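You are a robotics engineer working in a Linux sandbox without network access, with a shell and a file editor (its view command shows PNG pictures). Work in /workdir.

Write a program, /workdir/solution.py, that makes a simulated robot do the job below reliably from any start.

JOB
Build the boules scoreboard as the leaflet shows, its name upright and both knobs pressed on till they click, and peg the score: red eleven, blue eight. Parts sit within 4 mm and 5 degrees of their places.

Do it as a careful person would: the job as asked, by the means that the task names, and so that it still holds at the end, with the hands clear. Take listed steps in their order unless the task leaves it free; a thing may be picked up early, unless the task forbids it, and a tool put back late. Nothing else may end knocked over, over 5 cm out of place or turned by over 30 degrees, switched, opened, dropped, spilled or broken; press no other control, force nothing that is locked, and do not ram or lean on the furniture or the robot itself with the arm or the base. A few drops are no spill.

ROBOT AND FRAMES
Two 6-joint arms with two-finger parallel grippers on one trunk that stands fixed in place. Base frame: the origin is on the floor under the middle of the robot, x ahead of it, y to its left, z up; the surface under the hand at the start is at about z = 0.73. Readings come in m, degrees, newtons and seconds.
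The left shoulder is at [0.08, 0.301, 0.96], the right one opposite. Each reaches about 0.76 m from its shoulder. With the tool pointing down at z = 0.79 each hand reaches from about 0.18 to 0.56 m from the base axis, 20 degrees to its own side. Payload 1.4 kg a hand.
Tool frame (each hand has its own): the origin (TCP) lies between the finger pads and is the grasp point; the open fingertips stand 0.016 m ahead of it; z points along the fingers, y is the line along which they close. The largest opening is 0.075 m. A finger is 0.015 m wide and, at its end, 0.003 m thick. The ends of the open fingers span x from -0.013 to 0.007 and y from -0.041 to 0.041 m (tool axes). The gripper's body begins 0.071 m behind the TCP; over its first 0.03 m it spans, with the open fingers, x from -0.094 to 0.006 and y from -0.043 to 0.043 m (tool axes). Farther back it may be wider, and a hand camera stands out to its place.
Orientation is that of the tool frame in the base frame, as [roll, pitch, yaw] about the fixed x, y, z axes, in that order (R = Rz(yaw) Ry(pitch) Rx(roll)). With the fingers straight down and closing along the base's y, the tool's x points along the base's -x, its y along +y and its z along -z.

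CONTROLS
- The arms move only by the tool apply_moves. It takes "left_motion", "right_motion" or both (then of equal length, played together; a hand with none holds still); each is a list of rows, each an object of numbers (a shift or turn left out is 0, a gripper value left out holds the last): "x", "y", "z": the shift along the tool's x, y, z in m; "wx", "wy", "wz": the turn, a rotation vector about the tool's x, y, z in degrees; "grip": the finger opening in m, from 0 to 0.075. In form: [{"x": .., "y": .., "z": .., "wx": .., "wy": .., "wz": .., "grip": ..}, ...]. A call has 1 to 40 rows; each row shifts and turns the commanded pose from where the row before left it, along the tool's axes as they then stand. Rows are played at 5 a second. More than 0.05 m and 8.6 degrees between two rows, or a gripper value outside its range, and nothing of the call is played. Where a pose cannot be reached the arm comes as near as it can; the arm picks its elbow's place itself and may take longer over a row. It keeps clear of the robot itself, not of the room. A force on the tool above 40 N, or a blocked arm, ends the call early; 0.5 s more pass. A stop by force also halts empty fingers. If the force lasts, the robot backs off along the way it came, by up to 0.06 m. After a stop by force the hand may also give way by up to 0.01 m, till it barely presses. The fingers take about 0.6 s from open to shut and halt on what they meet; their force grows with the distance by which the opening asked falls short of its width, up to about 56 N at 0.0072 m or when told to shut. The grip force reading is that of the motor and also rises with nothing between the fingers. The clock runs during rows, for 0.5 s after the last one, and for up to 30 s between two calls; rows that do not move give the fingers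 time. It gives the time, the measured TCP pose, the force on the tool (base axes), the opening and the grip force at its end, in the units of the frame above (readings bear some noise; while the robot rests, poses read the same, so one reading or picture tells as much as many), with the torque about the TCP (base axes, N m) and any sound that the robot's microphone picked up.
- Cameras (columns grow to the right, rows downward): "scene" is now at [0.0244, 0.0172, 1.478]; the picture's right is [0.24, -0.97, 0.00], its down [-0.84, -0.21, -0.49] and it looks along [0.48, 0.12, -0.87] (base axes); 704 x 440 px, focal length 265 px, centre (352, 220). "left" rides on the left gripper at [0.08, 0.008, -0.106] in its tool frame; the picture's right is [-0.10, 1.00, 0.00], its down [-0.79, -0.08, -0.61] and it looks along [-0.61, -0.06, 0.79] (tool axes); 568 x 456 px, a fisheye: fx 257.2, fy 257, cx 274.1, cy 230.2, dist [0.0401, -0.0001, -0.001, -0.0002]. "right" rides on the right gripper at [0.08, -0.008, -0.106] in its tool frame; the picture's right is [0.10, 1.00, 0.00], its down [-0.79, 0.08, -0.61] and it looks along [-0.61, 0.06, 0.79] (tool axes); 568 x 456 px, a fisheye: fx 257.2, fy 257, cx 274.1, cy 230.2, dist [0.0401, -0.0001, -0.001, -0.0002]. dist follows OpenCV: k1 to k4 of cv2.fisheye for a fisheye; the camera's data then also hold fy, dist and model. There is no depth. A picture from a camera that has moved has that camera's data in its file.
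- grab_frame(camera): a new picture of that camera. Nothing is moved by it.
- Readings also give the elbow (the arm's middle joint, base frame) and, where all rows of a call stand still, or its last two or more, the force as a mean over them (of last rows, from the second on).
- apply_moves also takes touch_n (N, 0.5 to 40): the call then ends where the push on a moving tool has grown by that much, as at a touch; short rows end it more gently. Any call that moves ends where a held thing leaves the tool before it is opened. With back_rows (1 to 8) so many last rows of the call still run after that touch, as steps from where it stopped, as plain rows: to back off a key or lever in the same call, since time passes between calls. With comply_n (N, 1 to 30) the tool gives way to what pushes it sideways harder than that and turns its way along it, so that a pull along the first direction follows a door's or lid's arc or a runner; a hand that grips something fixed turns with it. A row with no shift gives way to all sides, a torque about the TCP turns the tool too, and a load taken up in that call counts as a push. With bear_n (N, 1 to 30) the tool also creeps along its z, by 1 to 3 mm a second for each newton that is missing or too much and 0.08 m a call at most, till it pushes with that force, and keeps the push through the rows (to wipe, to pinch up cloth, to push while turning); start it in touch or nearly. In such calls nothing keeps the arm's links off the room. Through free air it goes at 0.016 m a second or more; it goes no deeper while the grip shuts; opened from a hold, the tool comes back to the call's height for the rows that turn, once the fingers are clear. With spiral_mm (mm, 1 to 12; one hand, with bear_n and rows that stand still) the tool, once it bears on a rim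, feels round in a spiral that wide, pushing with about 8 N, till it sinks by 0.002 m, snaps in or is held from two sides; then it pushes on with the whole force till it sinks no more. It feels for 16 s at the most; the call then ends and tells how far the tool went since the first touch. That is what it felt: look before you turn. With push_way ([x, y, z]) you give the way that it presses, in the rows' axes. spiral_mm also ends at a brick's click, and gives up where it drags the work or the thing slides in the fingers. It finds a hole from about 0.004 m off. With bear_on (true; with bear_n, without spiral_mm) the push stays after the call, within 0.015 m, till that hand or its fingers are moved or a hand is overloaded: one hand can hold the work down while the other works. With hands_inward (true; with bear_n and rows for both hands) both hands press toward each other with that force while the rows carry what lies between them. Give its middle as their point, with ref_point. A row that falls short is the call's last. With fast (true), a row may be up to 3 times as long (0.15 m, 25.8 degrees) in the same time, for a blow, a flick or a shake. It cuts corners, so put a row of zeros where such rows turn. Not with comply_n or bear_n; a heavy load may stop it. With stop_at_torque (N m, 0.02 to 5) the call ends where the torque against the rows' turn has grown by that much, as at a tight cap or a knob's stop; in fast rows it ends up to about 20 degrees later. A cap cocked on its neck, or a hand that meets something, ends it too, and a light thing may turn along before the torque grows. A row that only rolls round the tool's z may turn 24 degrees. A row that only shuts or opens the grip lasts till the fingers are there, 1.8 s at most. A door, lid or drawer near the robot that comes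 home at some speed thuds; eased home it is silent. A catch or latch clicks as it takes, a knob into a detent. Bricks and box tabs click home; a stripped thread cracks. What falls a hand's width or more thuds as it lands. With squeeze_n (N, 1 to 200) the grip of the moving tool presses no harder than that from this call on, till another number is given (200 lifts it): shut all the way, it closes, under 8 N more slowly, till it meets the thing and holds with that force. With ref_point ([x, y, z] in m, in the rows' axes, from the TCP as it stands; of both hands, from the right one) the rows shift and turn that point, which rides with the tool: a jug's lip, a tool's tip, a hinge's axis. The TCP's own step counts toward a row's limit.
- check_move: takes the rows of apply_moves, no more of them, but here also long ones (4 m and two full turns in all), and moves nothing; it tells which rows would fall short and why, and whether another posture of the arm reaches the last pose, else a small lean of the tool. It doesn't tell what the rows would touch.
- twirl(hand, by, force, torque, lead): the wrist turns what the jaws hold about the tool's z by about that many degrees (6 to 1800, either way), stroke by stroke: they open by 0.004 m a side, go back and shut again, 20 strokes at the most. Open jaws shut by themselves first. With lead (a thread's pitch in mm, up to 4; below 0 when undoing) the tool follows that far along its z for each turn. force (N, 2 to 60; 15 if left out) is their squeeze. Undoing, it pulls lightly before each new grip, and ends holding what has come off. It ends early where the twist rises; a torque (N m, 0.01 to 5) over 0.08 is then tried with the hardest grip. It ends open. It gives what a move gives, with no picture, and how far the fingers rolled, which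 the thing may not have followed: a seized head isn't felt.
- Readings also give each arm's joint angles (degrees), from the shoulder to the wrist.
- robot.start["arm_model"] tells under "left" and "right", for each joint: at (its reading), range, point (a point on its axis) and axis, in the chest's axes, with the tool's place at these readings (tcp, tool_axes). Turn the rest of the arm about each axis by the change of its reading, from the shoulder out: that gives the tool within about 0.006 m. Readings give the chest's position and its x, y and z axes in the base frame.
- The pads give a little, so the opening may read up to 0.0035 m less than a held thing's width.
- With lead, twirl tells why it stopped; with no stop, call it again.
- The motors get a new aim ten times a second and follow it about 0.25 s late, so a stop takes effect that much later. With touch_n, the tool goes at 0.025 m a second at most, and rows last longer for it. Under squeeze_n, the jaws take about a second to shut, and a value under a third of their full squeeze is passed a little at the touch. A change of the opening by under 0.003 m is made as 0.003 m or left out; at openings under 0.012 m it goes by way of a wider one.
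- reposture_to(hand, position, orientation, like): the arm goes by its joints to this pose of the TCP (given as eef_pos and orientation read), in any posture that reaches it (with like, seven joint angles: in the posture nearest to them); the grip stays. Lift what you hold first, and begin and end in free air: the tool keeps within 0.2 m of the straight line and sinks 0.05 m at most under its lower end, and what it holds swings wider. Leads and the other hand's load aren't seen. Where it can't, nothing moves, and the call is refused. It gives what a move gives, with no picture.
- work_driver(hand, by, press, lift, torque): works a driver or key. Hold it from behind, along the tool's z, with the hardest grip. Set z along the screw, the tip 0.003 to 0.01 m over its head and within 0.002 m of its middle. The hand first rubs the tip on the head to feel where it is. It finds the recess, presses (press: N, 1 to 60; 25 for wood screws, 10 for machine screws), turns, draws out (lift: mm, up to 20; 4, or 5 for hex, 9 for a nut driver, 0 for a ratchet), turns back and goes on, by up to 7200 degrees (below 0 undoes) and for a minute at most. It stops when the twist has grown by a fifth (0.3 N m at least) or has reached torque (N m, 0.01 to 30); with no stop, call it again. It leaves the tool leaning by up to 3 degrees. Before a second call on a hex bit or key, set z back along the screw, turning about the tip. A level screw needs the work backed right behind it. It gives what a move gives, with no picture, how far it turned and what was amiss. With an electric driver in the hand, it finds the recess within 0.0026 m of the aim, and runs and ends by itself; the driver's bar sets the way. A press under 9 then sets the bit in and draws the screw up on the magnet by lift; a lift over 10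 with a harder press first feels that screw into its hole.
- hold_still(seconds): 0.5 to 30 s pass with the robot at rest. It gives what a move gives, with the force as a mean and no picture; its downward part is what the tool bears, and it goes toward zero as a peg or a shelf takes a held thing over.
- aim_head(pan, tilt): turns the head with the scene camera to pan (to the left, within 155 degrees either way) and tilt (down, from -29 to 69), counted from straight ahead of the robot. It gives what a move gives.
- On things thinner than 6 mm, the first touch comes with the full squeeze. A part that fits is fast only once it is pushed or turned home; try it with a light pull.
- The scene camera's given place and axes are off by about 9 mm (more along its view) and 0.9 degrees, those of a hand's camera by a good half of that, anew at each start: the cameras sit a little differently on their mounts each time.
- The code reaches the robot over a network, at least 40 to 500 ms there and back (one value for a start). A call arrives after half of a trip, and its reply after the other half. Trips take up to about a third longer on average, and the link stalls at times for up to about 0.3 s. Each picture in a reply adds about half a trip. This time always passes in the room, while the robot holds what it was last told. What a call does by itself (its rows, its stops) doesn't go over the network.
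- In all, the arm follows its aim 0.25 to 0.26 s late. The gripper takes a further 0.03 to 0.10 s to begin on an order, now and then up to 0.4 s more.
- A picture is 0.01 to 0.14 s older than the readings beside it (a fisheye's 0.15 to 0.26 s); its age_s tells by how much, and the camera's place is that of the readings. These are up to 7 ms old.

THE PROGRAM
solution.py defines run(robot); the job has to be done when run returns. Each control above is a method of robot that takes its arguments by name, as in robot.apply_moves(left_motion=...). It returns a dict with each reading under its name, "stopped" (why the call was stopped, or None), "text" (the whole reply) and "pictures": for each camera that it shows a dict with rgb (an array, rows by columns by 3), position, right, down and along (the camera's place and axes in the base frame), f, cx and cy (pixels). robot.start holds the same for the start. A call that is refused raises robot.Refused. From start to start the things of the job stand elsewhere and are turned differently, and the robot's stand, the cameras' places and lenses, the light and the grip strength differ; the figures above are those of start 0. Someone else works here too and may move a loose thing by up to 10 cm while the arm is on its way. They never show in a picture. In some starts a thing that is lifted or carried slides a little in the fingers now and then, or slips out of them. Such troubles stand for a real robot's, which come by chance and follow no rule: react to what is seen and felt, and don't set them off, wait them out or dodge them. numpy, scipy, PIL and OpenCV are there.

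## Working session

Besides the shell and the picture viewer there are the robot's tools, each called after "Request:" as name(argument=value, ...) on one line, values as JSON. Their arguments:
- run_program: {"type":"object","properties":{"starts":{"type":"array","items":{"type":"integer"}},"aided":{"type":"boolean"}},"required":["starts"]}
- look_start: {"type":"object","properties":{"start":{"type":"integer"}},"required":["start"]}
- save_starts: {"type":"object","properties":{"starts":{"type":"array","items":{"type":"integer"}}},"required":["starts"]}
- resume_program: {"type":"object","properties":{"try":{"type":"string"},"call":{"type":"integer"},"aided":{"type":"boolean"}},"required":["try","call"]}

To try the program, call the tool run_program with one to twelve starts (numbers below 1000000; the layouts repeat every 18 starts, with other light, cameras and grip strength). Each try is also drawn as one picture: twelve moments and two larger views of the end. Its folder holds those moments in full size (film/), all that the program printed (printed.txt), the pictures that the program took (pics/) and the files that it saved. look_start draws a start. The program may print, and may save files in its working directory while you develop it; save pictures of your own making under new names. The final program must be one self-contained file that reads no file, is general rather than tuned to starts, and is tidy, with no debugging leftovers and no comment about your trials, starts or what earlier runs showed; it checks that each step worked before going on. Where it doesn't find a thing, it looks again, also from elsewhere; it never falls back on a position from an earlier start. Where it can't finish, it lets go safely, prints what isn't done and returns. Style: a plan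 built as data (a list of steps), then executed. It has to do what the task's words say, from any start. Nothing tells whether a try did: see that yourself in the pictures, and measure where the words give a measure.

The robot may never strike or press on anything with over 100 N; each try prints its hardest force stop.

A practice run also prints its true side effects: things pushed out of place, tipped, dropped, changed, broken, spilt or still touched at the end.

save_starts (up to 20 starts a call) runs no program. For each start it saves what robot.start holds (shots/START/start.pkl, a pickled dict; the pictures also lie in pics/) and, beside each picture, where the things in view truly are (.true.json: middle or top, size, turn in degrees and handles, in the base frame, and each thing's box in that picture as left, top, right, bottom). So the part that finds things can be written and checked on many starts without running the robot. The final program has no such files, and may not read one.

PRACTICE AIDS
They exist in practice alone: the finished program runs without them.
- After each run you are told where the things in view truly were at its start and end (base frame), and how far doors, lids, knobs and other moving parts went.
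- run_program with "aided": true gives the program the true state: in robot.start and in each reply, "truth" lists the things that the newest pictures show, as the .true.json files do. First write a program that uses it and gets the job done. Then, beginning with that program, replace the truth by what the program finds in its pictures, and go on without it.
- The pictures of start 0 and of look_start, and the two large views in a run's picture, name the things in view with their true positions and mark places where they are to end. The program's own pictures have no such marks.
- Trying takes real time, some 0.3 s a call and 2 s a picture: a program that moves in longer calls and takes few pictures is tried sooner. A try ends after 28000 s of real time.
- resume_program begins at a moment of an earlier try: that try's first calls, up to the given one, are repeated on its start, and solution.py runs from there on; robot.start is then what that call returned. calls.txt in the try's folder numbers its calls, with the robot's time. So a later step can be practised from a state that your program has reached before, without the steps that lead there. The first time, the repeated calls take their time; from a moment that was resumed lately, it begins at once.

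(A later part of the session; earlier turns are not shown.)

```bash
cd /workdir; cat src/e_arms.py
```

```text
# ---------------------------------------------------------------- the arms

def read_pose(reply, hand):
    T = move(reply[hand + "_eef_pos"])
    T[:3, :3] = Rotation.from_euler("xyz", reply[hand + "_orientation"], degrees=True).as_matrix()
    return T


def hand_spheres(gap):
    """Spheres round the fingers, the palm and the camera, in the tool's frame."""
    rows = []
    for (z, far, thick), side in itertools.product(FINGER_PROFILE, (-1, 1)):
        rows += [(x, side * (gap / MM + thick) / 2, z, thick / 2) for x in np.linspace(far + thick / 2, 8 - thick / 2, 3)]
    rows += [(x, y, -85, 25) for x in (-73, -43, -13) for y in (-23, 0, 23)]
    rows += [(-44, 0, z, 38) for z in (-125, -155, -185)]
    rows += [(x, 0, -122, 19) for x in (5, 30, 55)] + [(86, y, -117, 21) for y in (-7, 7)]
    return np.array(rows) * MM


class Arm:
    """An arm with its hand and camera. Friction holds each joint short of its command, which leads it by as much."""
    FRICTION = np.array([0.25, 0.45, 0.45, 0.35, 0.28, 0.3])

    def __init__(self, kalman, start, hand):
        self.hand, self.chain = hand, Chain(start, hand)
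        self.order = self.chain.angles(read_pose(start, hand))
        self.leads = np.array([-self.FRICTION, self.FRICTION])
        self.joints = Joints(kalman, self.chain, self.order)
        self.jitter = Frame(kalman, self.joints)
        self.tool = Frame(kalman, self.jitter, covariance=spread(0.8, 0.25))
        mount = CAMERA_MOUNTS[hand]
        self.camera = Frame(kalman, self.tool, mount, spread((5, 2.5, 5), 0.35, inv(mount)))
        self.jaws = Body(kalman, "jaws", Kind(jaw_shape(hand), "dark", [], SAME))
        self.jaws.parent, self.load = self.tool, None
        self.read(start)

    def read(self, reply):
        self.joints.read(self.chain.angles(read_pose(reply, self.hand)))
        self.jitter.settle(self.joints, np.eye(4), spread(0.12, 0.04))
        self.gap = reply[self.hand + "_finger_gap"]

    @property
    def q(self):
        return self.joints.true

    def angles(self, T):
        """True joint angles for true poses of the tool."""
        return self.chain.angles(move(-self.joints.values[:3]) @ T @ inv(self.tool.rel))

    def pose(self, q):
        return move(self.joints.values[:3]) @ self.chain.pose(q) @ self.tool.rel

    def polar(self, outward, radius, z, lean, roll=0.0):
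        """Joint angles for a place round the arm's base, turned outward from straight ahead."""
        return self.angles(shift(*self.chain.base[:2]) @ turn(Z, -self.chain.side * outward) @ shift(radius, 0, z)
                           @ hand_axes(0, lean, roll))

    def spheres(self, q, hand, as_read=False):
        """Centres and radii along the arm, from the shoulder to the given spheres of the hand."""
        shoulder, elbow, end, wrist, tool = self.chain.links(q + (self.joints.q - self.q) * as_read)
        parts = [(shoulder, [(0, 0, z, 0.052) for z in np.linspace(0, self.chain.upper, 6)]),
                 (elbow, [(x, 0, 0, 0.05) for x in np.linspace(0.05, self.chain.fore, 5)]),
                 (end, [(self.chain.neck, 0, z, 0.038) for z in (0.025, 0.065)]), (tool, hand)]
        centres = np.concatenate([apply(T, np.array(rows)[:, :3]) for T, rows in parts], -2)
        return centres + self.joints.values[:3] * (not as_read), np.concatenate([np.array(rows)[:, 3] for _, rows in parts])

    def solids(self):
        """What of the arm can hide things from a camera."""
        shoulder, elbow, end, _, _ = move(self.joints.values[:3]) @ np.array(self.chain.links(self.q))
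        return ([(LIMB, shoulder @ turn(Y, -90)), (LIMB, elbow), (WRIST, end), (PALM, self.tool.pose)]
                + [(shape, self.tool.pose @ shift(y=side * self.gap / 2)) for side, shape in FINGERS.items()])

    def orders(self, path):
        """The commands that make the joints follow a path of true angles."""
        orders, last, lead = [], self.joints.q, self.order - self.joints.q
        for q in path:
            q = self.joints.reading_for(q)
            moves = np.abs(q - last) > 0.025
            lead = np.where(moves, np.where(q > last, self.leads[1], self.leads[0]), lead)
            last = np.where(moves, q, last)
            orders.append(last + lead)
        return orders

    def learn(self, orders, start):
        """Notes by how much the command led the joints that were just driven on in free air."""
        lead, way = self.order - self.joints.q, np.zeros(6)
        for step in np.diff(orders, axis=0):
            way = np.where(np.abs(step) > 0.01, np.sign(step), way)
        # After a long way the weight on a joint has changed, and with it the leads of both directions.
        change = lead - np.where(way > 0, self.leads[1], self.leads[0])
        both = 0.8 * ramp(norm(self.joints.q - start), 1, 8)
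        self.leads += (way != 0) * change * np.where([way < 0, way > 0], 1, both)
        excess = np.diff(self.leads, axis=0)[0] - np.clip(np.diff(self.leads, axis=0)[0], 0.5 * self.FRICTION, 4 * self.FRICTION)
        self.leads += np.where(way > 0, [[1], [0]], [[0], [-1]]) * excess

    def rows(self, orders):
        rows = []
        for order in orders:
            step = untwist(inv(self.chain.pose(self.order)) @ self.chain.pose(order))
            rows.append(dict(zip(("x", "y", "z", "wx", "wy", "wz"), np.r_[step[:3], np.degrees(step[3:])].tolist())))
            self.order = order
        return rows


# ---------------------------------------------------------------- the table as it is known

LOOSE = spread((12, 12, 0.2), (0.1, 0.1, 12))
NUDGED = spread((4, 4, 0.1), (0.05, 0.05, 4))


def at_rest(body, pose):
    """The nearest pose in which a thing lies on the table; a round thing is spun about its axis to suit."""
    if body.kind is KINDS["jack"]:
        pose = move(pose[:3, 3])
    elif body.kind.twins is ROUND and abs(pose[2, 2]) < 0.9:
        pose = pose @ turn(Z, heading(pose[2, :2]) + 90)
    rest = max(body.kind.rests, key=lambda rest: rest[2, :3] @ pose[2, :3])
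    R = (pose @ inv(rest))[:3, :3]
    return shift(*apply(pose, body.shape.middle)[:2], TABLE) @ turn(Z, heading(R[:2, 0] + (R[1, 1], -R[0, 1]))) @ rest


class World:
    """The robot's link, its cameras and all things on the table."""

    def __init__(self, robot):
        self.robot, self.kalman, self.whites = robot, Filter(), {}
        self.arms = [Arm(self.kalman, robot.start, hand) for hand in HANDS]
        self.cameras = {arm.hand: arm.camera for arm in self.arms}
        self.cameras["scene"] = Frame(self.kalman, None, Picture(robot.start["pictures"]["scene"]).given, spread((6, 6, 9), 0.7))
        self.things = {name: Body(self.kalman, name, KINDS[kind]) for name, kind in PARTS.items()}
        for name, place in IN_HOLDER.items():
            self.things[name].settle(self.things["holder"], move(np.array(place) * MM), spread((1, 0.6, 0.4), (1, 0.5, 0.5)))
        for hand in HANDS:
            self.track(View(self, self.cameras[hand], robot.start["pictures"][hand]))

    def known(self):
        return [body for body in self.things.values() if body.known]

    def family(self, body):
        return [body] + [other for other in self.things.values() if other is not body and other.rides_on(body)]

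    def call(self, control, **arguments):
        reply = getattr(self.robot, control)(**arguments)
        for arm in self.arms:
            arm.read(reply)
        return reply

    def hides(self, eye, points, but=()):
        solids = [(body.shape, body.pose, 0.0005) for body in self.known() if body not in but]
        solids += [(shape, T, 0.0015) for shape, T in [(TRUNK, np.eye(4))] + self.arms[0].solids() + self.arms[1].solids()]
        hidden = np.zeros(len(points), bool)
        for shape, T, grow in solids:
            T = inv(T)
            hidden |= shape.hides(apply(T, eye), apply(T, points), grow)
        return hidden

    def look(self, *cameras):
        """New pictures, with all known things matched in them."""
        self.call("hold_still", seconds=0.5)
        pictures = [self.robot.grab_frame(camera=camera)["pictures"][camera] for camera in cameras]
        views = [View(self, self.cameras[camera], data) for camera, data in zip(cameras, pictures)]
        for body in self.things.values():
            body.fits = []
        for view in views:
            self.track(view)
        return views

    def track(self, view):
        for arm in self.arms:
            if view.camera is arm.camera and arm.gap > OPEN - 0.001 and not arm.load:
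                self._follow(view, arm.jaws)
        # The clearest things come first, since each one tells better where the camera is.
        fits = [(view.fit(body), body) for body in self.known()]
        for _, body in sorted([pair for pair in fits if pair[0]], key=lambda pair: -pair[0].merit):
            self._follow(view, body)

    def _follow(self, view, body):
        fit = view.fit(body)
        if fit is None or fit.length < 20:
            return
        if body.known and fit.length > 50 and (fit.quality < 0.55 or fit.surprise > 20):
            shifted = self._leeway(body)
            other = view.fit(body, shifted)
            if other and other.quality > max(fit.quality + 0.1 * (fit.surprise <= 20) - 0.02, 0.5) and other.surprise < 16:
                body.loosen(shifted)
                fit = other
        body.fits.append(fit)
        if fit.quality > GOOD - 0.07 and fit.surprise < 30:
            trust = 0.05 if body.kind is KINDS["leaflet"] else float(ramp(fit.quality, 0.25, 0.6))
            self.kalman.update(view.coupling(body), trust * fit.H, trust * fit.b)

    def _leeway(self, body):
        """How a thing may have shifted unseen."""
        if body.parent is None:
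            R = np.kron(np.eye(2), body.pose[:3, :3].T)
            return R @ NUDGED @ R.T
        return spread(1.5, 2) if isinstance(body.parent, Body) else spread((4, 0.5, 4), (1, 8, 1), inv(body.rel))

    def lay(self, body, pose, covariance):
        """Takes a thing to lie on the table in a pose, with a covariance in the table's axes."""
        R = np.kron(np.eye(2), pose[:3, :3].T)
        body.settle(None, pose, R @ covariance @ R.T)

    def confirmed(self, body):
        """Whether the newest pictures showed it where it is thought to be; None if they couldn't show it."""
        fits = [fit for fit in body.fits if fit.length > 25]
        return sum(fit.merit for fit in fits) > 0 if fits else None

    def _seeds(self, view, body, rest, near):
        """Poses on the table where the picture has the thing's stuff in the thing's size."""
        pitch = 0.003
        outline = apply(rest, corners(*body.shape.blocks[0]))
        half, height = np.abs(outline[:, :2]).max(0), 0.7 * outline[:, 2].max() + 0.3 * outline[:, 2].min()
        x, y = np.meshgrid(np.arange(0.0, 0.9, pitch), np.arange(-0.55, 0.85, pitch))
        points = np.dstack([x, y, np.full(x.shape, TABLE + height)])
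        pixels = view.pixels(points)
        stuff, plain, dark = (sample(view.picture.likeness(cue), pixels) for cue in (body.kind.cue, "plain", "dark"))
        if body.kind.cue in SHADES:
            disc = cv2.getStructuringElement(cv2.MORPH_ELLIPSE, (2 * int(half.min() / pitch) + 11,) * 2)
            stuff = np.minimum(cv2.morphologyEx(stuff, cv2.MORPH_TOPHAT, disc), 1) * np.maximum(plain, 0.5)
        elif body.kind.cue == "brown":
            stuff *= ramp(dark, 0.5, 1.5)
        u, v = np.meshgrid(*[span(norm(half) + 0.012, pitch)] * 2)
        yaws = np.arange(0, 180, 15) if half.max() > 0.02 else np.zeros(1)
        scores = []
        for yaw in np.radians(yaws):
            out = np.maximum(np.abs(u * math.cos(yaw) + v * math.sin(yaw)) - half[0], np.abs(v * math.cos(yaw) - u * math.sin(yaw)) - half[1])
            inside, rim = out < -0.001, (out > 0.003) & (out < 0.012)
            scores.append(cv2.filter2D(stuff, -1, inside / inside.sum() - rim / rim.sum()) * cv2.filter2D(plain + 0.5, -1, rim / rim.sum()))
        best = np.max(scores, 0) * view.picture.shows(pixels) * (np.hypot(x - near[0], y - near[1]) < near[2])
        size = 2 * int(max(half.min(), 0.012) / pitch) + 1
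        rows, columns = np.nonzero((best == cv2.dilate(best, np.ones((size, size)))) & (best > 0.15))
        spots = points[rows, columns]
        reach = np.min([norm(spots[:, :2] - arm.chain.base[:2], axis=1) for arm in self.arms], 0)
        free = view.sees(spots) & (reach < 0.7 + 0.2 * (not body.kind.grips)) & ((spots[:, 0] > 0.17) | (np.abs(spots[:, 1]) > 0.45))
        ways = (0, 180) if len(yaws) > 1 else (0,) if abs(rest[2, 2]) > 0.9 else range(0, 360, 60)
        return [shift(spots[k, 0], spots[k, 1], TABLE) @ turn(Z, yaws[np.argmax(scores, 0)[rows[k], columns[k]]] + way) @ rest
                for k in np.argsort(-best[rows, columns] * free)[:min(free.sum(), 8 if len(ways) == 1 else 4)] for way in ways]

    def search(self, body, views, near=(0.4, 0.1, 1.0), rests=1):
        """Looks for a thing anywhere on the table near a place (x, y, radius); whether it was found."""
        family, found = self.family(body), []
        before = body.parent, body.rel, body.known
        for member in family:
            member.known = False
        seeds = [(view, pose) for view in views for rest in body.kind.rests[:rests] for pose in self._seeds(view, body, rest, near)]
        for member in family:
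            member.known = True
        body.parent = None
        for view, pose in seeds:
            R = np.kron(np.eye(2), pose[:3, :3].T)
            body.rel = pose
            wide = spread((5, 5, 0.2), (0.1, 0.1, 20)) if norm(np.ptp(body.shape.blocks[0], axis=0)) < 0.06 else LOOSE
            fit = view.match(body, pose, R @ wide @ R.T)
            if fit and fit.quality > GOOD - 0.07:
                body.rel = pose @ twist(fit.shift)
                if not self.crowded(body, body.rel, -0.004):
                    fits = [other.match(member, member.pose, spread(1.5, 1)) for other in views for member in family]
                    found.append((sum(fit.merit for fit in fits if fit), body.rel))
        merit, pose = max(found, key=lambda pair: pair[0], default=(0, None))
        if merit < 0.05 * math.sqrt(norm(np.ptp(body.shape.blocks[0], axis=0)) / MM) ** 1.3:
            body.parent, body.rel = before[:2]
            for member in family:
                member.known = False
            return False
        self.lay(body, pose, LOOSE if body.kind.shape.blocks[0][1][0] > 0.05 else spread((8, 8, 0.2), (0.5, 0.5, 10)))
        for member in family:
            member.fits = []
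            for view in views:
                self._follow(view, member)
        return True

    def seek(self, body, views):
        """Looks for a thing round its last place, which it keeps if it isn't found."""
        family = [member for member in self.family(body) if member.known]
        found = self.search(body, views, (*body.centre[:2], 0.16), len(body.kind.rests))
        for member in family:
            member.known = True
        return found

    def crowded(self, body, poses, margin, others=None):
        """Whether a thing in these poses comes nearer than a margin to others."""
        spheres = body.shape.spheres()
        others = [other for other in self.known() if not other.rides_on(body)] if others is None else others
        blocks = [(other.pose, *block) for other in others for block in other.shape.blocks]
        return distances(apply(poses, spheres[:, :3]), spheres[:, 3], blocks) < margin


def distances(centres, radii, blocks):
    """For each set of spheres, the least gap to any of the blocks (pose, low, high), up to 5 cm."""
    points, sizes = centres.reshape(-1, 3), np.broadcast_to(radii, centres.shape[:-1]).ravel()
    gaps = np.full(len(points), 0.05)
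    for T, low, high in blocks:
        middle, half = apply(T, (low + high) / 2), (high - low) / 2
        extent = np.abs(T[:3, :3]) @ half + 0.05
        k = np.nonzero(points[:, 2] - sizes < middle[2] + extent[2])[0]
        k = k[(np.abs(points[k, :2] - middle[:2]) - sizes[k, None] < extent[:2]).all(1)]
        if len(k):
            out = np.abs((points[k] - middle) @ T[:3, :3]) - half
            gaps[k] = np.minimum(gaps[k], norm(np.maximum(out, 0), axis=1) + np.minimum(out.max(1), 0) - sizes[k])
    return gaps.reshape(centres.shape[:-1]).min(-1)
```

```bash
cd /workdir; cat src/f_paths.py
```

```text
# ---------------------------------------------------------------- paths and moves

STRIDE = np.array([7, 7, 6, 4, 3, 2]) * MM      # about how far a degree of each joint moves the hand


def blocks_of(solids, grow=0.0):
    return [(T, low - grow, high + grow) for shape, T in solids for low, high in shape.blocks]


class Space:
    """What an arm has to keep clear of: the table, some things, the robot and perhaps the other arm."""

    def __init__(self, arm, gap, things, other=None, load=None):
        self.arm, self.spheres = arm, hand_spheres(gap)
        if load:
            spheres = load.shape.spheres()
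            self.spheres = np.vstack([self.spheres, np.c_[apply(load.rel, spheres[:, :3]), 1.2 * spheres[:, 3]]])
        self.blocks = blocks_of([(thing.shape, thing.pose) for thing in things]) + blocks_of(other.solids() if other else [], 0.012)

    def gaps(self, q, tips_down=False):
        """The least gaps to the things and the table; with tips_down the fingers may just touch the table."""
        centres, radii = self.arm.spheres(q, self.spheres)
        heights = centres[..., 2] - radii - TABLE
        if tips_down:
            heights[(radii < 0.006) & (heights > -0.0005)] = 1.0
        radii = radii + 0.003 * (radii > 0.018)
        return np.minimum(heights.min(-1) - 0.003, distances(centres, radii, self.blocks))

    def freedom(self, q):
        """Above 0 where the arm is off its joints' limits, the trunk and itself."""
        centres, radii = self.arm.spheres(q, hand_spheres(OPEN)[::2], as_read=True)
        trunk = distances(centres[..., 8:, :], radii[8:], blocks_of([(TRUNK, np.eye(4))]))
        own = norm(centres[..., 11:, None, :] - centres[..., None, :5, :], axis=-1) - radii[11:, None] - radii[:5]
        limits = self.arm.chain.slack(q + self.arm.joints.q - self.arm.q)
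        return np.minimum(np.minimum(trunk - 0.008, own.min((-1, -2)) - 0.004), (limits - 2) * 0.003)

    def excess(self, q, margin):
        return np.minimum(self.gaps(q) - margin, self.freedom(q))

    def _waypoints(self, ends, count, random):
        """Joint angles near the ends and between them: some with the hand shifted, some with the arm drawn in."""
        q = ends[0] + np.clip(random.uniform(-0.4, 1.4, (count, 1)), 0, 1) * (ends[1] - ends[0])
        sizes, normal, uniform = random.uniform(0.05, 1, (count, 1)), random.normal, random.uniform
        steps = normal(size=(count, 3)) * 0.05 + uniform(0, 0.25, (count, 1)) * Z
        shifted = self.arm.angles(move(sizes * steps) @ self.arm.pose(q) @ move(-sizes * uniform(0, 0.15, (count, 1)) * Z))
        tucked = np.c_[q[:, 0], uniform(-30, 10, count), uniform(70, 120, count), uniform(20, 70, count), np.full(count, 90), q[:, 5]]
        return np.vstack([shifted, q + sizes * (tucked - q)]) + np.tile(sizes, (2, 1)) * normal(size=(2 * count, 6)) * (5, 3, 3, 8, 10, 12)

    def route(self, start, goal, random):
        """The corners of a clear way in joint angles, with the widest of some margins that there is a way for."""
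        ends = np.array([start, goal])

        def length(*way):
            return norm(np.diff(way, axis=0) * STRIDE, axis=1).sum() + 0.05 * len(way)

        def clear(a, b):
            q = np.linspace(a, b, int(norm((b - a) * STRIDE) / 0.008) + 2)
            # Where an end is tight, the way has to widen from there.
            needed = (tight + 0.15 * norm((q[:, None] - ends) * STRIDE, axis=-1)).min(1)
            return (self.excess(q, margin) > np.minimum(needed, 0)).all()

        def cut(way):
            far = next((k for k in range(len(way) - 1, 1, -1) if clear(way[0], way[k])), 1)
            return way if len(way) < 3 else way[:1] + cut(way[far:])

        for margin, count in ((0.025, 50), (0.015, 80), (0.008, 250)):
            tight = self.excess(ends, margin) - 0.002
            if clear(start, goal):
                return ends
            nodes, trees, found = self._waypoints(ends, count, random), ([[start]], [[goal]]), []
            for node in random.permutation(nodes[self.excess(nodes, margin) > 0]):
                ways = [next((way + [node] for way in sorted(tree, key=lambda way: length(way[-1], node))[:2] if clear(way[-1], node)), None)
                        for tree in trees]
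                if all(ways):
                    found.append(cut(ways[0] + ways[1][-2::-1]))
                    if len(found) == 5:
                        break
                else:
                    for tree, way in zip(trees, ways):
                        tree += [way] if way else []
            if found:
                return min(found, key=lambda way: length(*way))
        raise NoWay("no clear way")


def eased(distance, degrees, pace):
    """The shares of a way that start and end gently; pace 1 is the fastest."""
    count = math.ceil(max(distance / 0.036, degrees / 6.2, 1e-6) / pace * math.pi / 2 + 0.5)
    return (1 - np.cos(np.linspace(0, math.pi, count + 1)[1:])) / 2


class Mover:
    """Moves the arms through the world."""

    def __init__(self, world):
        self.world, self.random = world, np.random.default_rng(1)

    def other(self, arm):
        return self.world.arms[arm is self.world.arms[0]]

    def space(self, arm):
        return Space(arm, arm.gap, [thing for thing in self.world.known() if thing is not arm.load], self.other(arm), arm.load)

    def play(self, arm, orders, grip=None, **options):
        """Sends commands to an arm; the last reply."""
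        for k in range(0, len(orders), 40):
            rows = arm.rows(orders[k:k + 40])
            if grip is not None:
                rows[0]["grip"] = float(grip)
            try:
                reply = self.world.call("apply_moves", **{arm.hand + "_motion": rows}, **options)
                why = reply["stopped"] or ("out of reach" in reply["text"] and "out of reach")
            except self.world.robot.Refused as refusal:
                why = str(refusal)
            if why:
                arm.order = arm.joints.q
                raise Trouble(why)
        return reply

    def follow(self, arm, path, free=True):
        orders, start = [arm.order] + arm.orders(path), arm.joints.q
        self.play(arm, orders[1:])
        if free:
            arm.learn(orders, start)

    def travel(self, arm, goal):
        """Goes to joint angles round all that is in the way."""
        if norm((goal - arm.q) * STRIDE) < 0.012:
            return
        pace = 1.0 if not arm.load else 0.4 if arm.load.kind is KINDS["foot"] else 0.65
        ends, path = self.space(arm).route(arm.q, goal, self.random), []
        for a, b in zip(ends, ends[1:]):
            poses = arm.pose(np.linspace(a, b, 11))
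            path += [a + (b - a) * share for share in eased(*10 * np.max(apart(poses[1:], poses[:-1]), 1), pace)]
        self.follow(arm, path)

    def glide(self, arm, pose, pace=0.25, free=True):
        """Goes straight to a pose of the tool."""
        path = arm.angles(between(arm.tool.pose, pose, eased(*apart(arm.tool.pose, pose), pace)))
        if arm.chain.slack(path).min() < -4:
            raise Trouble("out of reach")
        self.follow(arm, path, free)

    def settle(self, arm, pose, tolerance, point=(0, 0, 0)):
        """Corrects the joints till a point of the tool is where a pose puts it."""
        for _ in range(6):
            miss = norm(apply(pose, point) - apply(arm.tool.pose, point))
            if miss < tolerance and apart(pose, arm.tool.pose)[1] < 0.6 * tolerance / MM:
                break
            self.glide(arm, pose)

    def fingers(self, arm, gap, **options):
        return self.play(arm, [arm.order], gap, **options)

    def park(self, arm):
        self.travel(arm, arm.polar(80, 0.2, 0.99, 10))

    def viewpoints(self, arm, point, distance, space):
        """Joint angles at which an arm's camera has a point in clear view past its fingers, and the camera's places."""
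        count, uniform = 2500, self.random.uniform
        axes = hand_axes(heading(point - arm.chain.base) + uniform(-60, 60, count), uniform(-25, 85, count), uniform(-70, 70, count))
        sight = unit(np.c_[uniform(-0.4, 0.4, count), uniform(-0.65, -0.1, count), np.ones(count)]) * distance * uniform(0.8, 1.6, (count, 1))
        q = arm.angles(move(point) @ axes @ move(-apply(arm.camera.rel, sight)))
        q = q[arm.chain.slack(q) > 6]
        q = q[space.excess(q, 0.03) > 0]
        return q, (arm.pose(q) @ arm.camera.rel)[:, :3, 3]
```

```bash
cd /workdir; cat src/g_grips.py
```

```text
# ---------------------------------------------------------------- the board, and grips that lead there

@dataclass
class Seat:
    """A part's place on the board."""
    pose: np.ndarray         # in the foot's frame
    bases: tuple = ()        # the parts that it goes into
    depth: float = 0.0       # how far it goes in
    push: float = 2.0        # newtons that take it home
    way: tuple = (0, 0, -1)
    slides: tuple = (0.0,)   # how far short of its place it may be let go


def make_seats():
    """In the leaflet's order."""
    posts = {colour + " post": move(mortise(colour) * MM) for colour in SIDE}
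    centre = sum(posts.values()) / 2
    seats = {"foot": Seat(np.eye(4), depth=0.02)}
    seats.update({name: Seat(pose, ("foot",), TENON * MM, 4) for name, pose in posts.items()})
    seats["slate"] = Seat(centre, tuple(posts), POST_HEIGHT * MM, 1, slides=(0, 0.01, 0.02, 0.03, 0.045))
    seats["name bar"] = Seat(centre @ shift(z=POST_HEIGHT * MM), tuple(posts), 0.034, 4)
    for number, (name, pose) in zip(("first", "second"), posts.items()):
        seats[number + " knob"] = Seat(pose @ shift(z=(POST_HEIGHT + BAR_HEIGHT) * MM), (name,), 0.010, 30)
    seats["jack"] = Seat(move(np.r_[RING, 41.5] * MM), ("foot",), 0.004, 0.5)
    seats["chalk"] = Seat(move(np.r_[CHALK_HOLE, FOOT_TOP - 16] * MM), ("foot",), 0.016, 1)
    for number, colour, (name, pose) in zip(("first", "second"), SIDE, posts.items()):
        seats[number + " peg"] = Seat(pose @ move(score_hole(SCORE[colour]) * MM) @ LYING, (name,), 0.016, 1, (0, 1, 0))
    return seats


SEATS = make_seats()
STANDOFF, LIFT, REGRASP = 0.045, 0.03, 5.0


class Stop:
    """Where a part is taken or left: its equally good poses, their ways out and their costs."""

    def __init__(self, kind, pose, out=LIFT * Z, slides=(0.0,)):
        slides = np.repeat(slides, len(kind.twins))
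        self.twins = np.resize(kind.twins, (len(slides), 4, 4))
        self.poses = move(slides[:, None] * unit(out)) @ pose @ self.twins
        self.outs, self.slides = out - slides[:, None] * unit(out), slides


def seat_stop(name, board):
    seat = SEATS[name]
    return Stop(KINDS[PARTS[name]], board @ seat.pose, -board[:3, :3] @ seat.way * (seat.depth + 0.02), seat.slides)


@dataclass
class Leg:
    """One carry of a part: the grip is on the part turned by twin; it ends in one of a stop's poses."""
    arm: Arm
    grip: Grip
    twin: np.ndarray
    stop: Stop
    choice: int


class Transfer:
    """Finds the arm and grip that take a part to its goal, by way of free spots on the table where need be.

    Costs are kept in rows with a column for each arm and grip.
    """

    def __init__(self, arms, body, things):
        self.arms, self.body, self.things = arms, body, [thing for thing in things if thing is not body]
        self.holder = next((arm for arm in arms if arm.load is body), None)
        grips = list(body.kind.grips) + ([Grip(inv(body.rel), self.holder.gap, 0.0)] if self.holder else [])
        self.columns, self.grips = list(itertools.product(arms, grips)), np.array([grip.pose for grip in grips])
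        self.gap = min(max(grip.width for grip in grips) + 2 * body.kind.spare, OPEN)
        self.spheres = hand_spheres(self.gap)
        bulky = self.spheres[self.spheres[:, 3] > 0.018]
        fits = distances(apply(self.grips, bulky[:, :3]), bulky[:, 3], blocks_of([(body.shape, np.eye(4))])) > 0.003
        self.fixed = np.tile([grip.cost if fit else np.inf for grip, fit in zip(grips, fits)], 2)
        if self.holder:
            self.fixed[[len(grips) - 1, -1]] = np.inf

    def costs(self, stop, exact=True, wanted=None):
        """The cost of each column at a stop, and its best pose; only exact ones heed what is in the way."""
        tools, rows = stop.poses[:, None] @ self.grips, []
        outs = np.broadcast_to(stop.outs[:, None], tools[..., :3, 3].shape)
        lowest = (tools[..., 2, :3] @ self.spheres[:, :3].T - self.spheres[:, 3]).min(-1) + tools[..., 2, 3]
        checks = [(0, 0), (0, 1), (1, 0), (0, 0.2), (0.4, 0), (0, 0.5)]
        for arm, some in zip(self.arms, np.ones((2, 1), bool) if wanted is None else wanted.reshape(2, -1)):
            live = (tools[..., 2, 2] < 0.35) & (lowest > TABLE - 0.0005) & some
            cost, space = np.zeros(live.shape), Space(arm, self.gap, self.things)
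            for back, out in checks if exact else checks[:2]:
                q = arm.angles(move(out * outs[live]) @ tools[live] @ shift(z=-back * STANDOFF))
                slack = arm.chain.slack(q)
                here = np.where(slack > 4, 2 * ramp(slack, 22, 4) + np.abs(q[:, 4] - 90) / 60 + np.abs(q[:, 5]) / 200, np.inf)
                k = np.isfinite(here)
                if exact and k.any():
                    gaps, freedom = space.gaps(q[k], tips_down=True), space.freedom(q[k])
                    here[k] += np.where((gaps > 0.001) & (freedom > 0), 2 * ramp(gaps, 0.012, 0.001) + ramp(freedom, 0.015, 0), np.inf)
                cost[live] = np.maximum(cost[live], here)
                live &= np.isfinite(cost)
            rows.append(np.where(live, cost + stop.slides[:, None] / 0.012, np.inf))
        return np.hstack(rows).min(0), np.hstack(rows).argmin(0)

    def source(self):
        """The cost of having the part in each column's grip, and the twin to take."""
        if self.holder:
            held = [arm is self.holder and grip is self.columns[-1][1] for arm, grip in self.columns]
            return np.where(held, 0, np.inf), np.zeros(len(held), int)
        costs, twins = self.costs(Stop(self.body.kind, self.body.pose))
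        return costs + self.fixed, twins

    def outlook(self, spots):
        """A rough cost of having the part in each column's grip, regrasps included."""
        held, C = self.source()[0], np.array([self.costs(stop, exact=False)[0] for stop in spots])
        for _ in range(2 if spots else 0):
            held = np.minimum(held, (C + (C + held).min(1, keepdims=True)).min(0) + self.fixed + REGRASP)
        return held

    def plan(self, goal, spots, direct=True):
        """The next leg of the way; spots gives the free spots when they are needed."""
        start, twins = self.source()
        stops, tables = [goal], [self.costs(goal)]
        column, best = int(np.argmin(start + tables[0][0])), 0
        if not direct or (start + tables[0][0])[column] > REGRASP + 4:
            stops += spots()
            tables += [self.costs(stop, exact=False) for stop in stops[1:]]
            column, best = self._detour(start, stops, tables, direct)
        return Leg(*self.columns[column], self.body.kind.twins[twins[column]], stops[best], tables[best][1][column])

    def _detour(self, start, stops, tables, direct):
        """The first column and stop of the cheapest way with up to three regrasps; stops get exact when they are chosen."""
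        exact = {0}
        while True:
            C = np.array([table[0] for table in tables])
            levels = [np.r_[0, np.full(len(C) - 1, np.inf)]]
            for _ in range(3):
                onward = (C + levels[-1][:, None]).min(0)
                levels.append(np.r_[0, (C[1:] + onward + self.fixed).min(1) + REGRASP])
            entry, chain = start, []
            for level in levels[::-1]:
                totals = C + level[:, None] + entry
                totals[0] += 0 if direct or chain else np.inf
                stop, column = np.unravel_index(np.argmin(totals), totals.shape)
                if np.isinf(totals[stop, column]):
                    raise Trouble("no grip leads there")
                chain.append((int(column), int(stop)))
                entry = C[stop] + self.fixed
                if stop == 0:
                    break
            rough = {stop for _, stop in chain} - exact
            if not rough:
                return chain[0]
            for stop in rough:
                tables[stop] = self.costs(stops[stop])
            exact |= rough


@dataclass(eq=False)
class Ghost:
    """A shape where a thing is going to be."""
    shape: Shape
    pose: np.ndarray


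WORK_ROOM = Shape().box((-150, -95, 0), (150, 110, 220))


class Table:
    """The stretch of table that the things stand on, and the board's site on it."""

    def __init__(self, world, random):
        self.world, self.random, self.site = world, random, None
        points = [apply(thing.pose, corners(*block))[:, :2] for thing in world.known() for block in thing.shape.blocks]
        self.bounds = ConvexHull(np.vstack(points)).equations

    def carries(self, body, poses):
        points = apply(poses, corners(*body.shape.blocks[0]))[..., :2]
        return (points @ self.bounds[:, :2].T + self.bounds[:, 2]).max((-1, -2)) < 0.02

    def fixtures(self):
        return [thing for thing in self.world.known() if not thing.kind.grips or thing.parent is self.world.things["holder"]]

    def in_the_way(self, body, sites):
        """Whether a loose thing lies where the board is to be built; those that go in first may lie closer."""
        spheres = body.shape.spheres()
        centres = apply(inv(sites) @ body.pose, spheres[:, :3])
        shape, margin = (KINDS["foot"].shape, 0.025) if "post" in body.name else (WORK_ROOM, 0.0)
        return distances(centres, spheres[:, 3], blocks_of([(shape, np.eye(4))])) < margin

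    def spots(self, body, count=240, things=None):
        """Free places to lay a part down in."""
        if body.name == "slate":
            return []
        uniform = self.random.uniform
        poses = shift(uniform(0.1, 0.65, 6000), uniform(-0.5, 0.7, 6000), TABLE) @ turn(Z, uniform(0, 360, 6000)) @ body.kind.rests[0]
        poses = poses[self.carries(body, poses)]
        others = [thing for thing in self.world.known() if thing is not body] if things is None else things
        if self.site is not None and body.name != "foot":
            others = others + [Ghost(KINDS["foot"].shape if "post" in body.name else WORK_ROOM, self.site)]
        return [Stop(body.kind, pose) for pose in poses[~self.world.crowded(body, poses, 0.03, others)][:count]]

    def choose_site(self):
        """Where all parts go in most easily, and the fewest have to be moved out of the way."""
        things, fixtures = self.world.things, self.fixtures()
        x, y, yaw = grid(np.arange(0.34, 0.54, 0.02), np.arange(-0.2, 0.55, 0.025), np.arange(-150, 10, 10))
        sites = shift(x, y, TABLE) @ turn(Z, yaw)
        sites = sites[self.carries(things["foot"], sites) & ~self.world.crowded(things["foot"], sites, 0.04, fixtures)]
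        loose = [body for body in self.world.known() if body not in fixtures and body.name != "foot"]
        totals = sum(REGRASP * self.in_the_way(body, sites) for body in loose) + np.zeros(len(sites))
        names = [name for name in ("slate", "red post", "blue post", "foot", "jack", "name bar", "chalk", "first peg", "second peg")
                 if things[name].known]
        transfers = {name: Transfer(self.world.arms, things[name], fixtures) for name in names}
        outlooks = {name: transfers[name].outlook(self.spots(things[name], 60, fixtures)) for name in names}

        def cost(name, site, exact):
            before = [other for other in SEATS if name != "foot" and list(SEATS).index(other) < list(SEATS).index(name)]
            transfers[name].things = [thing for thing in fixtures if thing.name not in before + [name]]
            transfers[name].things += [Ghost(things[other].shape, site @ SEATS[other].pose) for other in before]
            return min((transfers[name].costs(seat_stop(name, site), exact, np.isfinite(outlooks[name]))[0] + outlooks[name]).min(), 50)

        for some, exact, keep in ((names[:1], False, 400), (names[1:4], False, 120), (names[:3], True, 16), (names[3:], True, 1)):
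            totals = totals + [sum(cost(name, site, exact) for name in some) for site in sites]
            best = np.argsort(totals)[:keep]
            sites, totals = sites[best], totals[best]
        self.site, self.total = sites[0], totals[0]
```

```bash
cd /workdir; cat src/h_job.py; cat dev/trace.py dev/x1.py dev/build.sh dev/tr
```

```text
# ---------------------------------------------------------------- the job

class Job(Mover):
    """The steps that the plan is made of."""

    def __init__(self, robot):
        super().__init__(World(robot))
        self.things, self.table = self.world.things, None

    # ------------------------------------------------------------ finding things

    def look(self, *cameras):
        """New pictures; loose things that aren't where they were are sought in them."""
        views = self.world.look(*cameras)
        for body in self.world.known():
            if body.parent is None and self.world.confirmed(body) is False:
                self.world.seek(body, views)
        return views

    def survey(self):
        """Looks over the table with the arms out of the way, then from the hands till all things are found."""
        world = self.world
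        for arm in world.arms:
            self.travel(arm, arm.polar(-arm.chain.side * heading(arm.tool.pose[:3, 3] - arm.chain.base), 0.2, 0.99, 10))
            self.park(arm)
        rounds = [None, (35, 5), (-5, -30), (70, 35), (-35, 5), (15, -15)]
        for k, outwards in enumerate(rounds):
            for arm, outward in zip(world.arms, outwards or ()):
                self.travel(arm, arm.polar(outward, 0.28, 1.02, 28, 20 * (-1) ** k))
            views = self.look(*HANDS) if outwards else self.look("scene")
            for name, body in self.things.items():
                if not body.known and name not in IN_HOLDER:
                    world.search(body, views)
            missing = [name for name, body in self.things.items() if not body.known]
            if k >= 2 and not missing:
                break
        else:
            raise Trouble("can't find: " + ", ".join(missing))
        self.table = Table(world, self.random)
        self.table.choose_site()

    def observe(self, arm, point, others, avoid=()):
        """Brings an arm's camera to see a point from across the other camera's line of sight."""
        space = self.space(arm)
        space.blocks += blocks_of(avoid, 0.005)
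        q, eyes = self.viewpoints(arm, point, 0.19, space)
        sights = unit(point - eyes)
        scores = (norm(np.cross(sights, unit(point - others)), axis=1) + 0.3) * ramp(-sights[:, 2], -0.3, 0.35) / norm(point - eyes, axis=1)
        scores *= ramp(-sights[:, 2], 1.4, 0.7)
        probes = point + 0.012 * circle(Z, 8) + 0.003 * Z
        best = np.argsort(-scores)[:40]
        scores = [scores[k] * (0.1 + np.mean(~self.world.hides(eyes[k], probes, [self.other(arm).load]))) for k in best]
        for k in best[np.argsort(scores)[::-1][:3]]:
            try:
                return self.travel(arm, q[k])
            except NoWay:
                continue

    # ------------------------------------------------------------ taking and leaving

    def take(self, body, leg):
        arm, grip, planned = leg.arm, leg.twin @ leg.grip.pose, body.pose
        self.park(self.other(arm))
        self.fingers(arm, min(leg.grip.width + 2 * body.kind.spare, OPEN))
        self.travel(arm, arm.angles(planned @ grip @ shift(z=-STANDOFF)))
        for back in (0.028, 0.018):
            self.look(arm.hand)
            distance, degrees = apart(body.pose @ grip, planned @ grip)
            if not body.known or distance > 0.02 or degrees > 12:
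                raise Trouble(body.name + " has moved")
            self.settle(arm, body.pose @ grip @ shift(z=-back), 0.001)
        self.glide(arm, body.pose @ grip)
        self.settle(arm, body.pose @ grip, 0.001)
        self.fingers(arm, 0.0, squeeze_n=body.kind.squeeze)
        if not -0.005 < arm.gap - leg.grip.width < 0.003:
            self.fingers(arm, min(leg.grip.width + 2 * body.kind.spare, OPEN))
            self.glide(arm, arm.tool.pose @ shift(z=-STANDOFF))
            raise Trouble("missed " + body.name)
        # The pads centre the thing and square it up.
        slip = untwist(inv(body.pose @ grip) @ arm.tool.pose) * (1, 0, 1, 0, 1, 0)
        held = leg.grip.pose @ twist(slip)
        body.settle(arm.tool, inv(held), spread((1.5, 0.4, 1.5), (1, 2, 1), held) + spread(0.2, 0.1))
        arm.load = body
        self.glide(arm, shift(z=LIFT) @ arm.tool.pose)
        self.check_load(arm, self.look(arm.hand))

    def check_load(self, arm, views):
        if arm.gap < min(grip.width for grip in arm.load.kind.grips) / 3:
            raise Trouble(arm.load.name + " slipped out")

    def release(self, arm, parent, covariance):
        """Opens the fingers and draws them back; the thing then rides on a parent, or lies on the table."""
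        body, pose = arm.load, arm.load.pose
        self.fingers(arm, min(arm.gap + 2 * body.kind.spare, OPEN))
        arm.load = None
        if parent:
            body.settle(parent, inv(parent.pose) @ pose, covariance)
        else:
            self.world.lay(body, at_rest(body, pose), covariance)
        self.glide(arm, arm.tool.pose @ shift(z=-STANDOFF))

    def put(self, arm, pose):
        """Lays the held thing down on the table."""
        body = arm.load
        self.travel(arm, arm.angles(shift(z=LIFT) @ pose @ inv(body.rel)))
        self.check_load(arm, self.look(arm.hand))
        self.settle(arm, shift(z=0.004) @ pose @ inv(body.rel), 0.002)
        self.glide(arm, shift(z=-0.002) @ pose @ inv(body.rel), 0.1, free=False)
        self.release(arm, None, spread((2, 2, 0.2), (0.1, 0.1, 2)))
        self.look(arm.hand)

    # ------------------------------------------------------------ putting together

    def seat_pose(self, name):
        """Where a part belongs, going by the parts that it goes into."""
        if name == "foot":
            return self.table.site
        poses = [self.things[base].pose @ inv(SEATS[base].pose) @ SEATS[name].pose for base in SEATS[name].bases]
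        return between(poses[0], poses[-1], [0.5])[0]

    def insert(self, arm, name, twin, slide):
        body, seat, watcher = arm.load, SEATS[name], self.other(arm)
        way = self.things["foot"].pose[:3, :3] @ seat.way

        def aim(out):
            return move(-way * out) @ self.seat_pose(name) @ twin @ inv(body.rel)

        self.travel(arm, arm.angles(aim(seat.depth + 0.02)))
        mouth = self.seat_pose(name)[:3, 3] - way * MOUTHS[PARTS[name]]
        swept = [(shape, move(way * deeper) @ T) for shape, T in arm.solids() for deeper in (0.02, seat.depth + 0.02)]
        self.observe(watcher, mouth, arm.camera.pose[:3, 3], swept)
        for out in (0.008, 0.003, 0.003):
            self.check_load(arm, self.look(*HANDS))
            tip = apply(inv(aim(seat.depth)), mouth)
            self.settle(arm, aim(seat.depth + out), 0.0003, tip)
        self.enter(arm, name, aim, way, slide)
        self.release(arm, self.things[seat.bases[0]], spread(1.5, 1.5))
        self.look(*HANDS)

    def enter(self, arm, name, aim, way, slide):
        seat = SEATS[name]
        self.glide(arm, aim(seat.depth - 0.004), 0.04, free=False)
        self.look(*HANDS)
        self.glide(arm, aim(slide - 0.002), 0.1, free=False)
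        self.look(*HANDS)

    def bring(self, name, aside=False):
        """Takes a part to its place, or only out of the way."""
        body = self.things[name]
        for _ in range(8):
            goal = seat_stop(name, self.table.site if name == "foot" or aside else self.seat_pose(name) @ inv(SEATS[name].pose))
            if body.parent is None:
                self.world.lay(body, at_rest(body, body.pose), spread((2, 2, 0.2), (0.1, 0.1, 2)))
            leg = Transfer(self.world.arms, body, self.world.known()).plan(goal, lambda: self.table.spots(body), not aside)
            if leg.arm.load is not body:
                self.take(body, leg)
            elif leg.stop is goal and name != "foot":
                return self.insert(leg.arm, name, goal.twins[leg.choice], goal.slides[leg.choice])
            else:
                self.put(leg.arm, leg.stop.poses[leg.choice])
                if aside or leg.stop is goal:
                    return
        raise Trouble("too many regrasps")

    def clear_site(self):
        for body in self.world.known():
            if body not in self.table.fixtures() and body.name != "foot" and self.table.in_the_way(body, self.table.site):
                self.bring(body.name, aside=True)


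MOUTHS = {"red": 0, "blue": 0, "slate": 0.165, "bar": 0.034, "knob": 0.01, "jack": -0.01, "chalk": 0.016, "peg": 0}


# ---- development only
import pickle, time, traceback, sys
np.set_printoptions(precision=2, suppress=True, linewidth=200)

class Logged:
    def __init__(self, robot):
        self._r, self._f = robot, open('log.pkl', 'wb')
        self.start, self.Refused, self.n, self.pics, self.clock, self.truth = robot.start, robot.Refused, 0, 0, 0.0, {}
        pickle.dump(('start', {}, robot.start), self._f)
    def note(self, *a):
        pickle.dump(('note', a, None), self._f); self._f.flush()
    def __getattr__(self, name):
        def call(**kw):
            self.n += 1
            try:
                r = getattr(self._r, name)(**kw)
            except self.Refused as e:
                pickle.dump((name, kw, {'refused': str(e)}), self._f); say('REFUSED', e)
                raise
            s = dict(r); self.clock = r.get('clock', self.clock)
            s['pictures'] = {c: dict(p, rgb=cv2.imencode('.png', np.asarray(p['rgb']))[1]) for c, p in r.get('pictures', {}).items()}
            if name != 'grab_frame': s.pop('truth', None)
            else:
                th = r.get('truth') or []
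                self.truth[kw['camera']] = th['things'] if isinstance(th, dict) else th
            pickle.dump((name, kw, s), self._f); self._f.flush()
            odd = [k + ': ' + str(v) for k, v in r.items() if 'joints allow' not in k and not k.startswith(('left_', 'right_', 'chest', 'head')) and k not in ('text', 'pictures', 'truth', 'clock', 'stopped')]
            if name != 'grab_frame' and (odd or r['stopped']): say('REPLY', r['stopped'], odd)
            return r
        return call

LOG, DEPTH, TRACE, T0 = None, 0, None, time.time()
def say(*a):
    global TRACE
    TRACE = TRACE or open('trace.txt', 'w')
    print('%4d %4.0f %4.0f' % (LOG.n, LOG.clock, time.time() - T0), ' ' * DEPTH, *a, file=TRACE, flush=True)

def brief(a):
    if isinstance(a, Body): return a.name
    if isinstance(a, Arm): return a.hand
    if isinstance(a, Leg): return '%s grip %s z%s' % (a.arm.hand, (a.grip.pose[:3, 3] * 1e3).round(), a.grip.pose[:3, 2].round(2))
    if isinstance(a, (str, float, int, bool)): return str(a)
    return ''

def traced(cls, name, after=None):
    f = getattr(cls, name)
    def g(self, *a, **k):
        global DEPTH
        if after is None: say(name, *[brief(x) for x in a], *['%s=%s' % (n, brief(v)) for n, v in k.items()])
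        DEPTH += 1; n0 = LOG.n
        try:
            r = f(self, *a, **k)
        except Trouble as e:
            say('!', name, repr(e)); raise
        finally:
            DEPTH -= 1
        if after: after(self, r, LOG.n - n0, *a, **k)
        return r
    setattr(cls, name, g)

def snapshot(w):
    return dict(things={n: (b.pose, b.known, getattr(b.parent, 'name', None) if isinstance(b.parent, Body) else 'hand' if b.parent else None) for n, b in w.things.items()},
                cameras={n: c.pose for n, c in w.cameras.items()}, tools={a.hand: a.tool.pose for a in w.arms}, q={a.hand: a.q for a in w.arms})

def off_seat(job, body):
    if body.name not in SEATS or body.name == 'foot' or not job.table: return ''
    S = job.seat_pose(body.name); F = job.things['foot'].pose[:3, :3]
    if norm(S[:3, 3] - body.pose[:3, 3]) > 0.22: return ''
    P = min((body.pose @ t for t in body.kind.twins), key=lambda P: apart(P, S)[1])
    return '%s off %s rot %s' % (body.name, F.T @ (P[:3, 3] - S[:3, 3]) * 1e3, np.degrees(F.T @ untwist(P @ inv(S))[3:]))

def after_look(job, views, n, *cams):
    w = job.world; LOG.note('look', cams, snapshot(w))
    short = lambda n: n[0] + n.split()[-1][:3] if ' ' in n else n[:4]
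    say('look', ','.join(cams), ' '.join('%s %s' % (short(b.name), '/'.join('%.0f' % (100 * f.quality) + ('!' if f.surprise > 20 else '') for f in b.fits)) for b in w.known() if b.fits),
        *[off_seat(job, a.load) for a in w.arms if a.load])

def after_settle(job, r, n, arm, pose, tolerance, point=(0, 0, 0)):
    say('settle', n, 'miss', (apply(arm.tool.pose, point) - apply(pose, point)) * 1e3, 'deg %.2f' % apart(pose, arm.tool.pose)[1])

def after_glide(job, r, n, arm, pose, pace=0.25, free=True):
    if not free or VERBOSE: say('glide miss', (arm.tool.pose[:3, 3] - pose[:3, 3]) * 1e3, 'deg %.2f' % apart(pose, arm.tool.pose)[1], 'lead', arm.order - arm.joints.q)

def after_fingers(job, r, n, arm, gap, **k):
    say('fingers %.1f -> %.1f force %.0f' % (gap * 1e3, arm.gap * 1e3, r[arm.hand + '_gripper_force']))

def after_search(w, r, n, body, *a, **k):
    say('search', body.name, r, body.centre[:2] * 1e3 if r else '')

VERBOSE = False
def install():
    for n in ('survey', 'take', 'put', 'insert', 'enter', 'bring', 'release', 'observe', 'clear_site', 'recover', 'press', 'brace', 'verify'):
        if hasattr(Job, n): traced(Job, n)
    traced(Job, 'look', after_look); traced(Job, 'settle', after_settle); traced(Job, 'glide', after_glide); traced(Job, 'fingers', after_fingers)
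    traced(World, 'search', after_search)
    traced(Table, 'choose_site', lambda t, r, n: say('site', t.site[:2, 3], heading(t.site[:3, 0])))

def run(robot):
    global LOG
    LOG = Logged(robot); install()
    try:
        experiment(LOG)
    except Exception:
        say(traceback.format_exc()); print(traceback.format_exc()[-300:])

def experiment(robot):
    job = Job(robot)
    job.survey(); job.clear_site()
    for n in ('foot', 'red post', 'blue post', 'slate', 'name bar'):
        job.bring(n)
#!/bin/bash
cd /workdir
if [ -n "$1" ]; then cat src/[a-z]_*.py dev/trace.py dev/$1.py > solution.py; else cat src/[a-z]_*.py > solution.py; fi
python -c "import solution" && rm -rf __pycache__
#!/bin/bash
# tr run from to
awk -v a=${2:-0} -v b=${3:-99999} '($1+0>=a && $1+0<=b)' /workdir/runs/$1/trace.txt | grep -v 'joints allow' | sed -E 's/^ *([0-9]+) +[0-9]+ +[0-9]+ /\1/; s/\[ +/[/g; s/([0-9.]) +/\1 /g; s/ +\]/]/g' | cut -c1-${W:-230}
```

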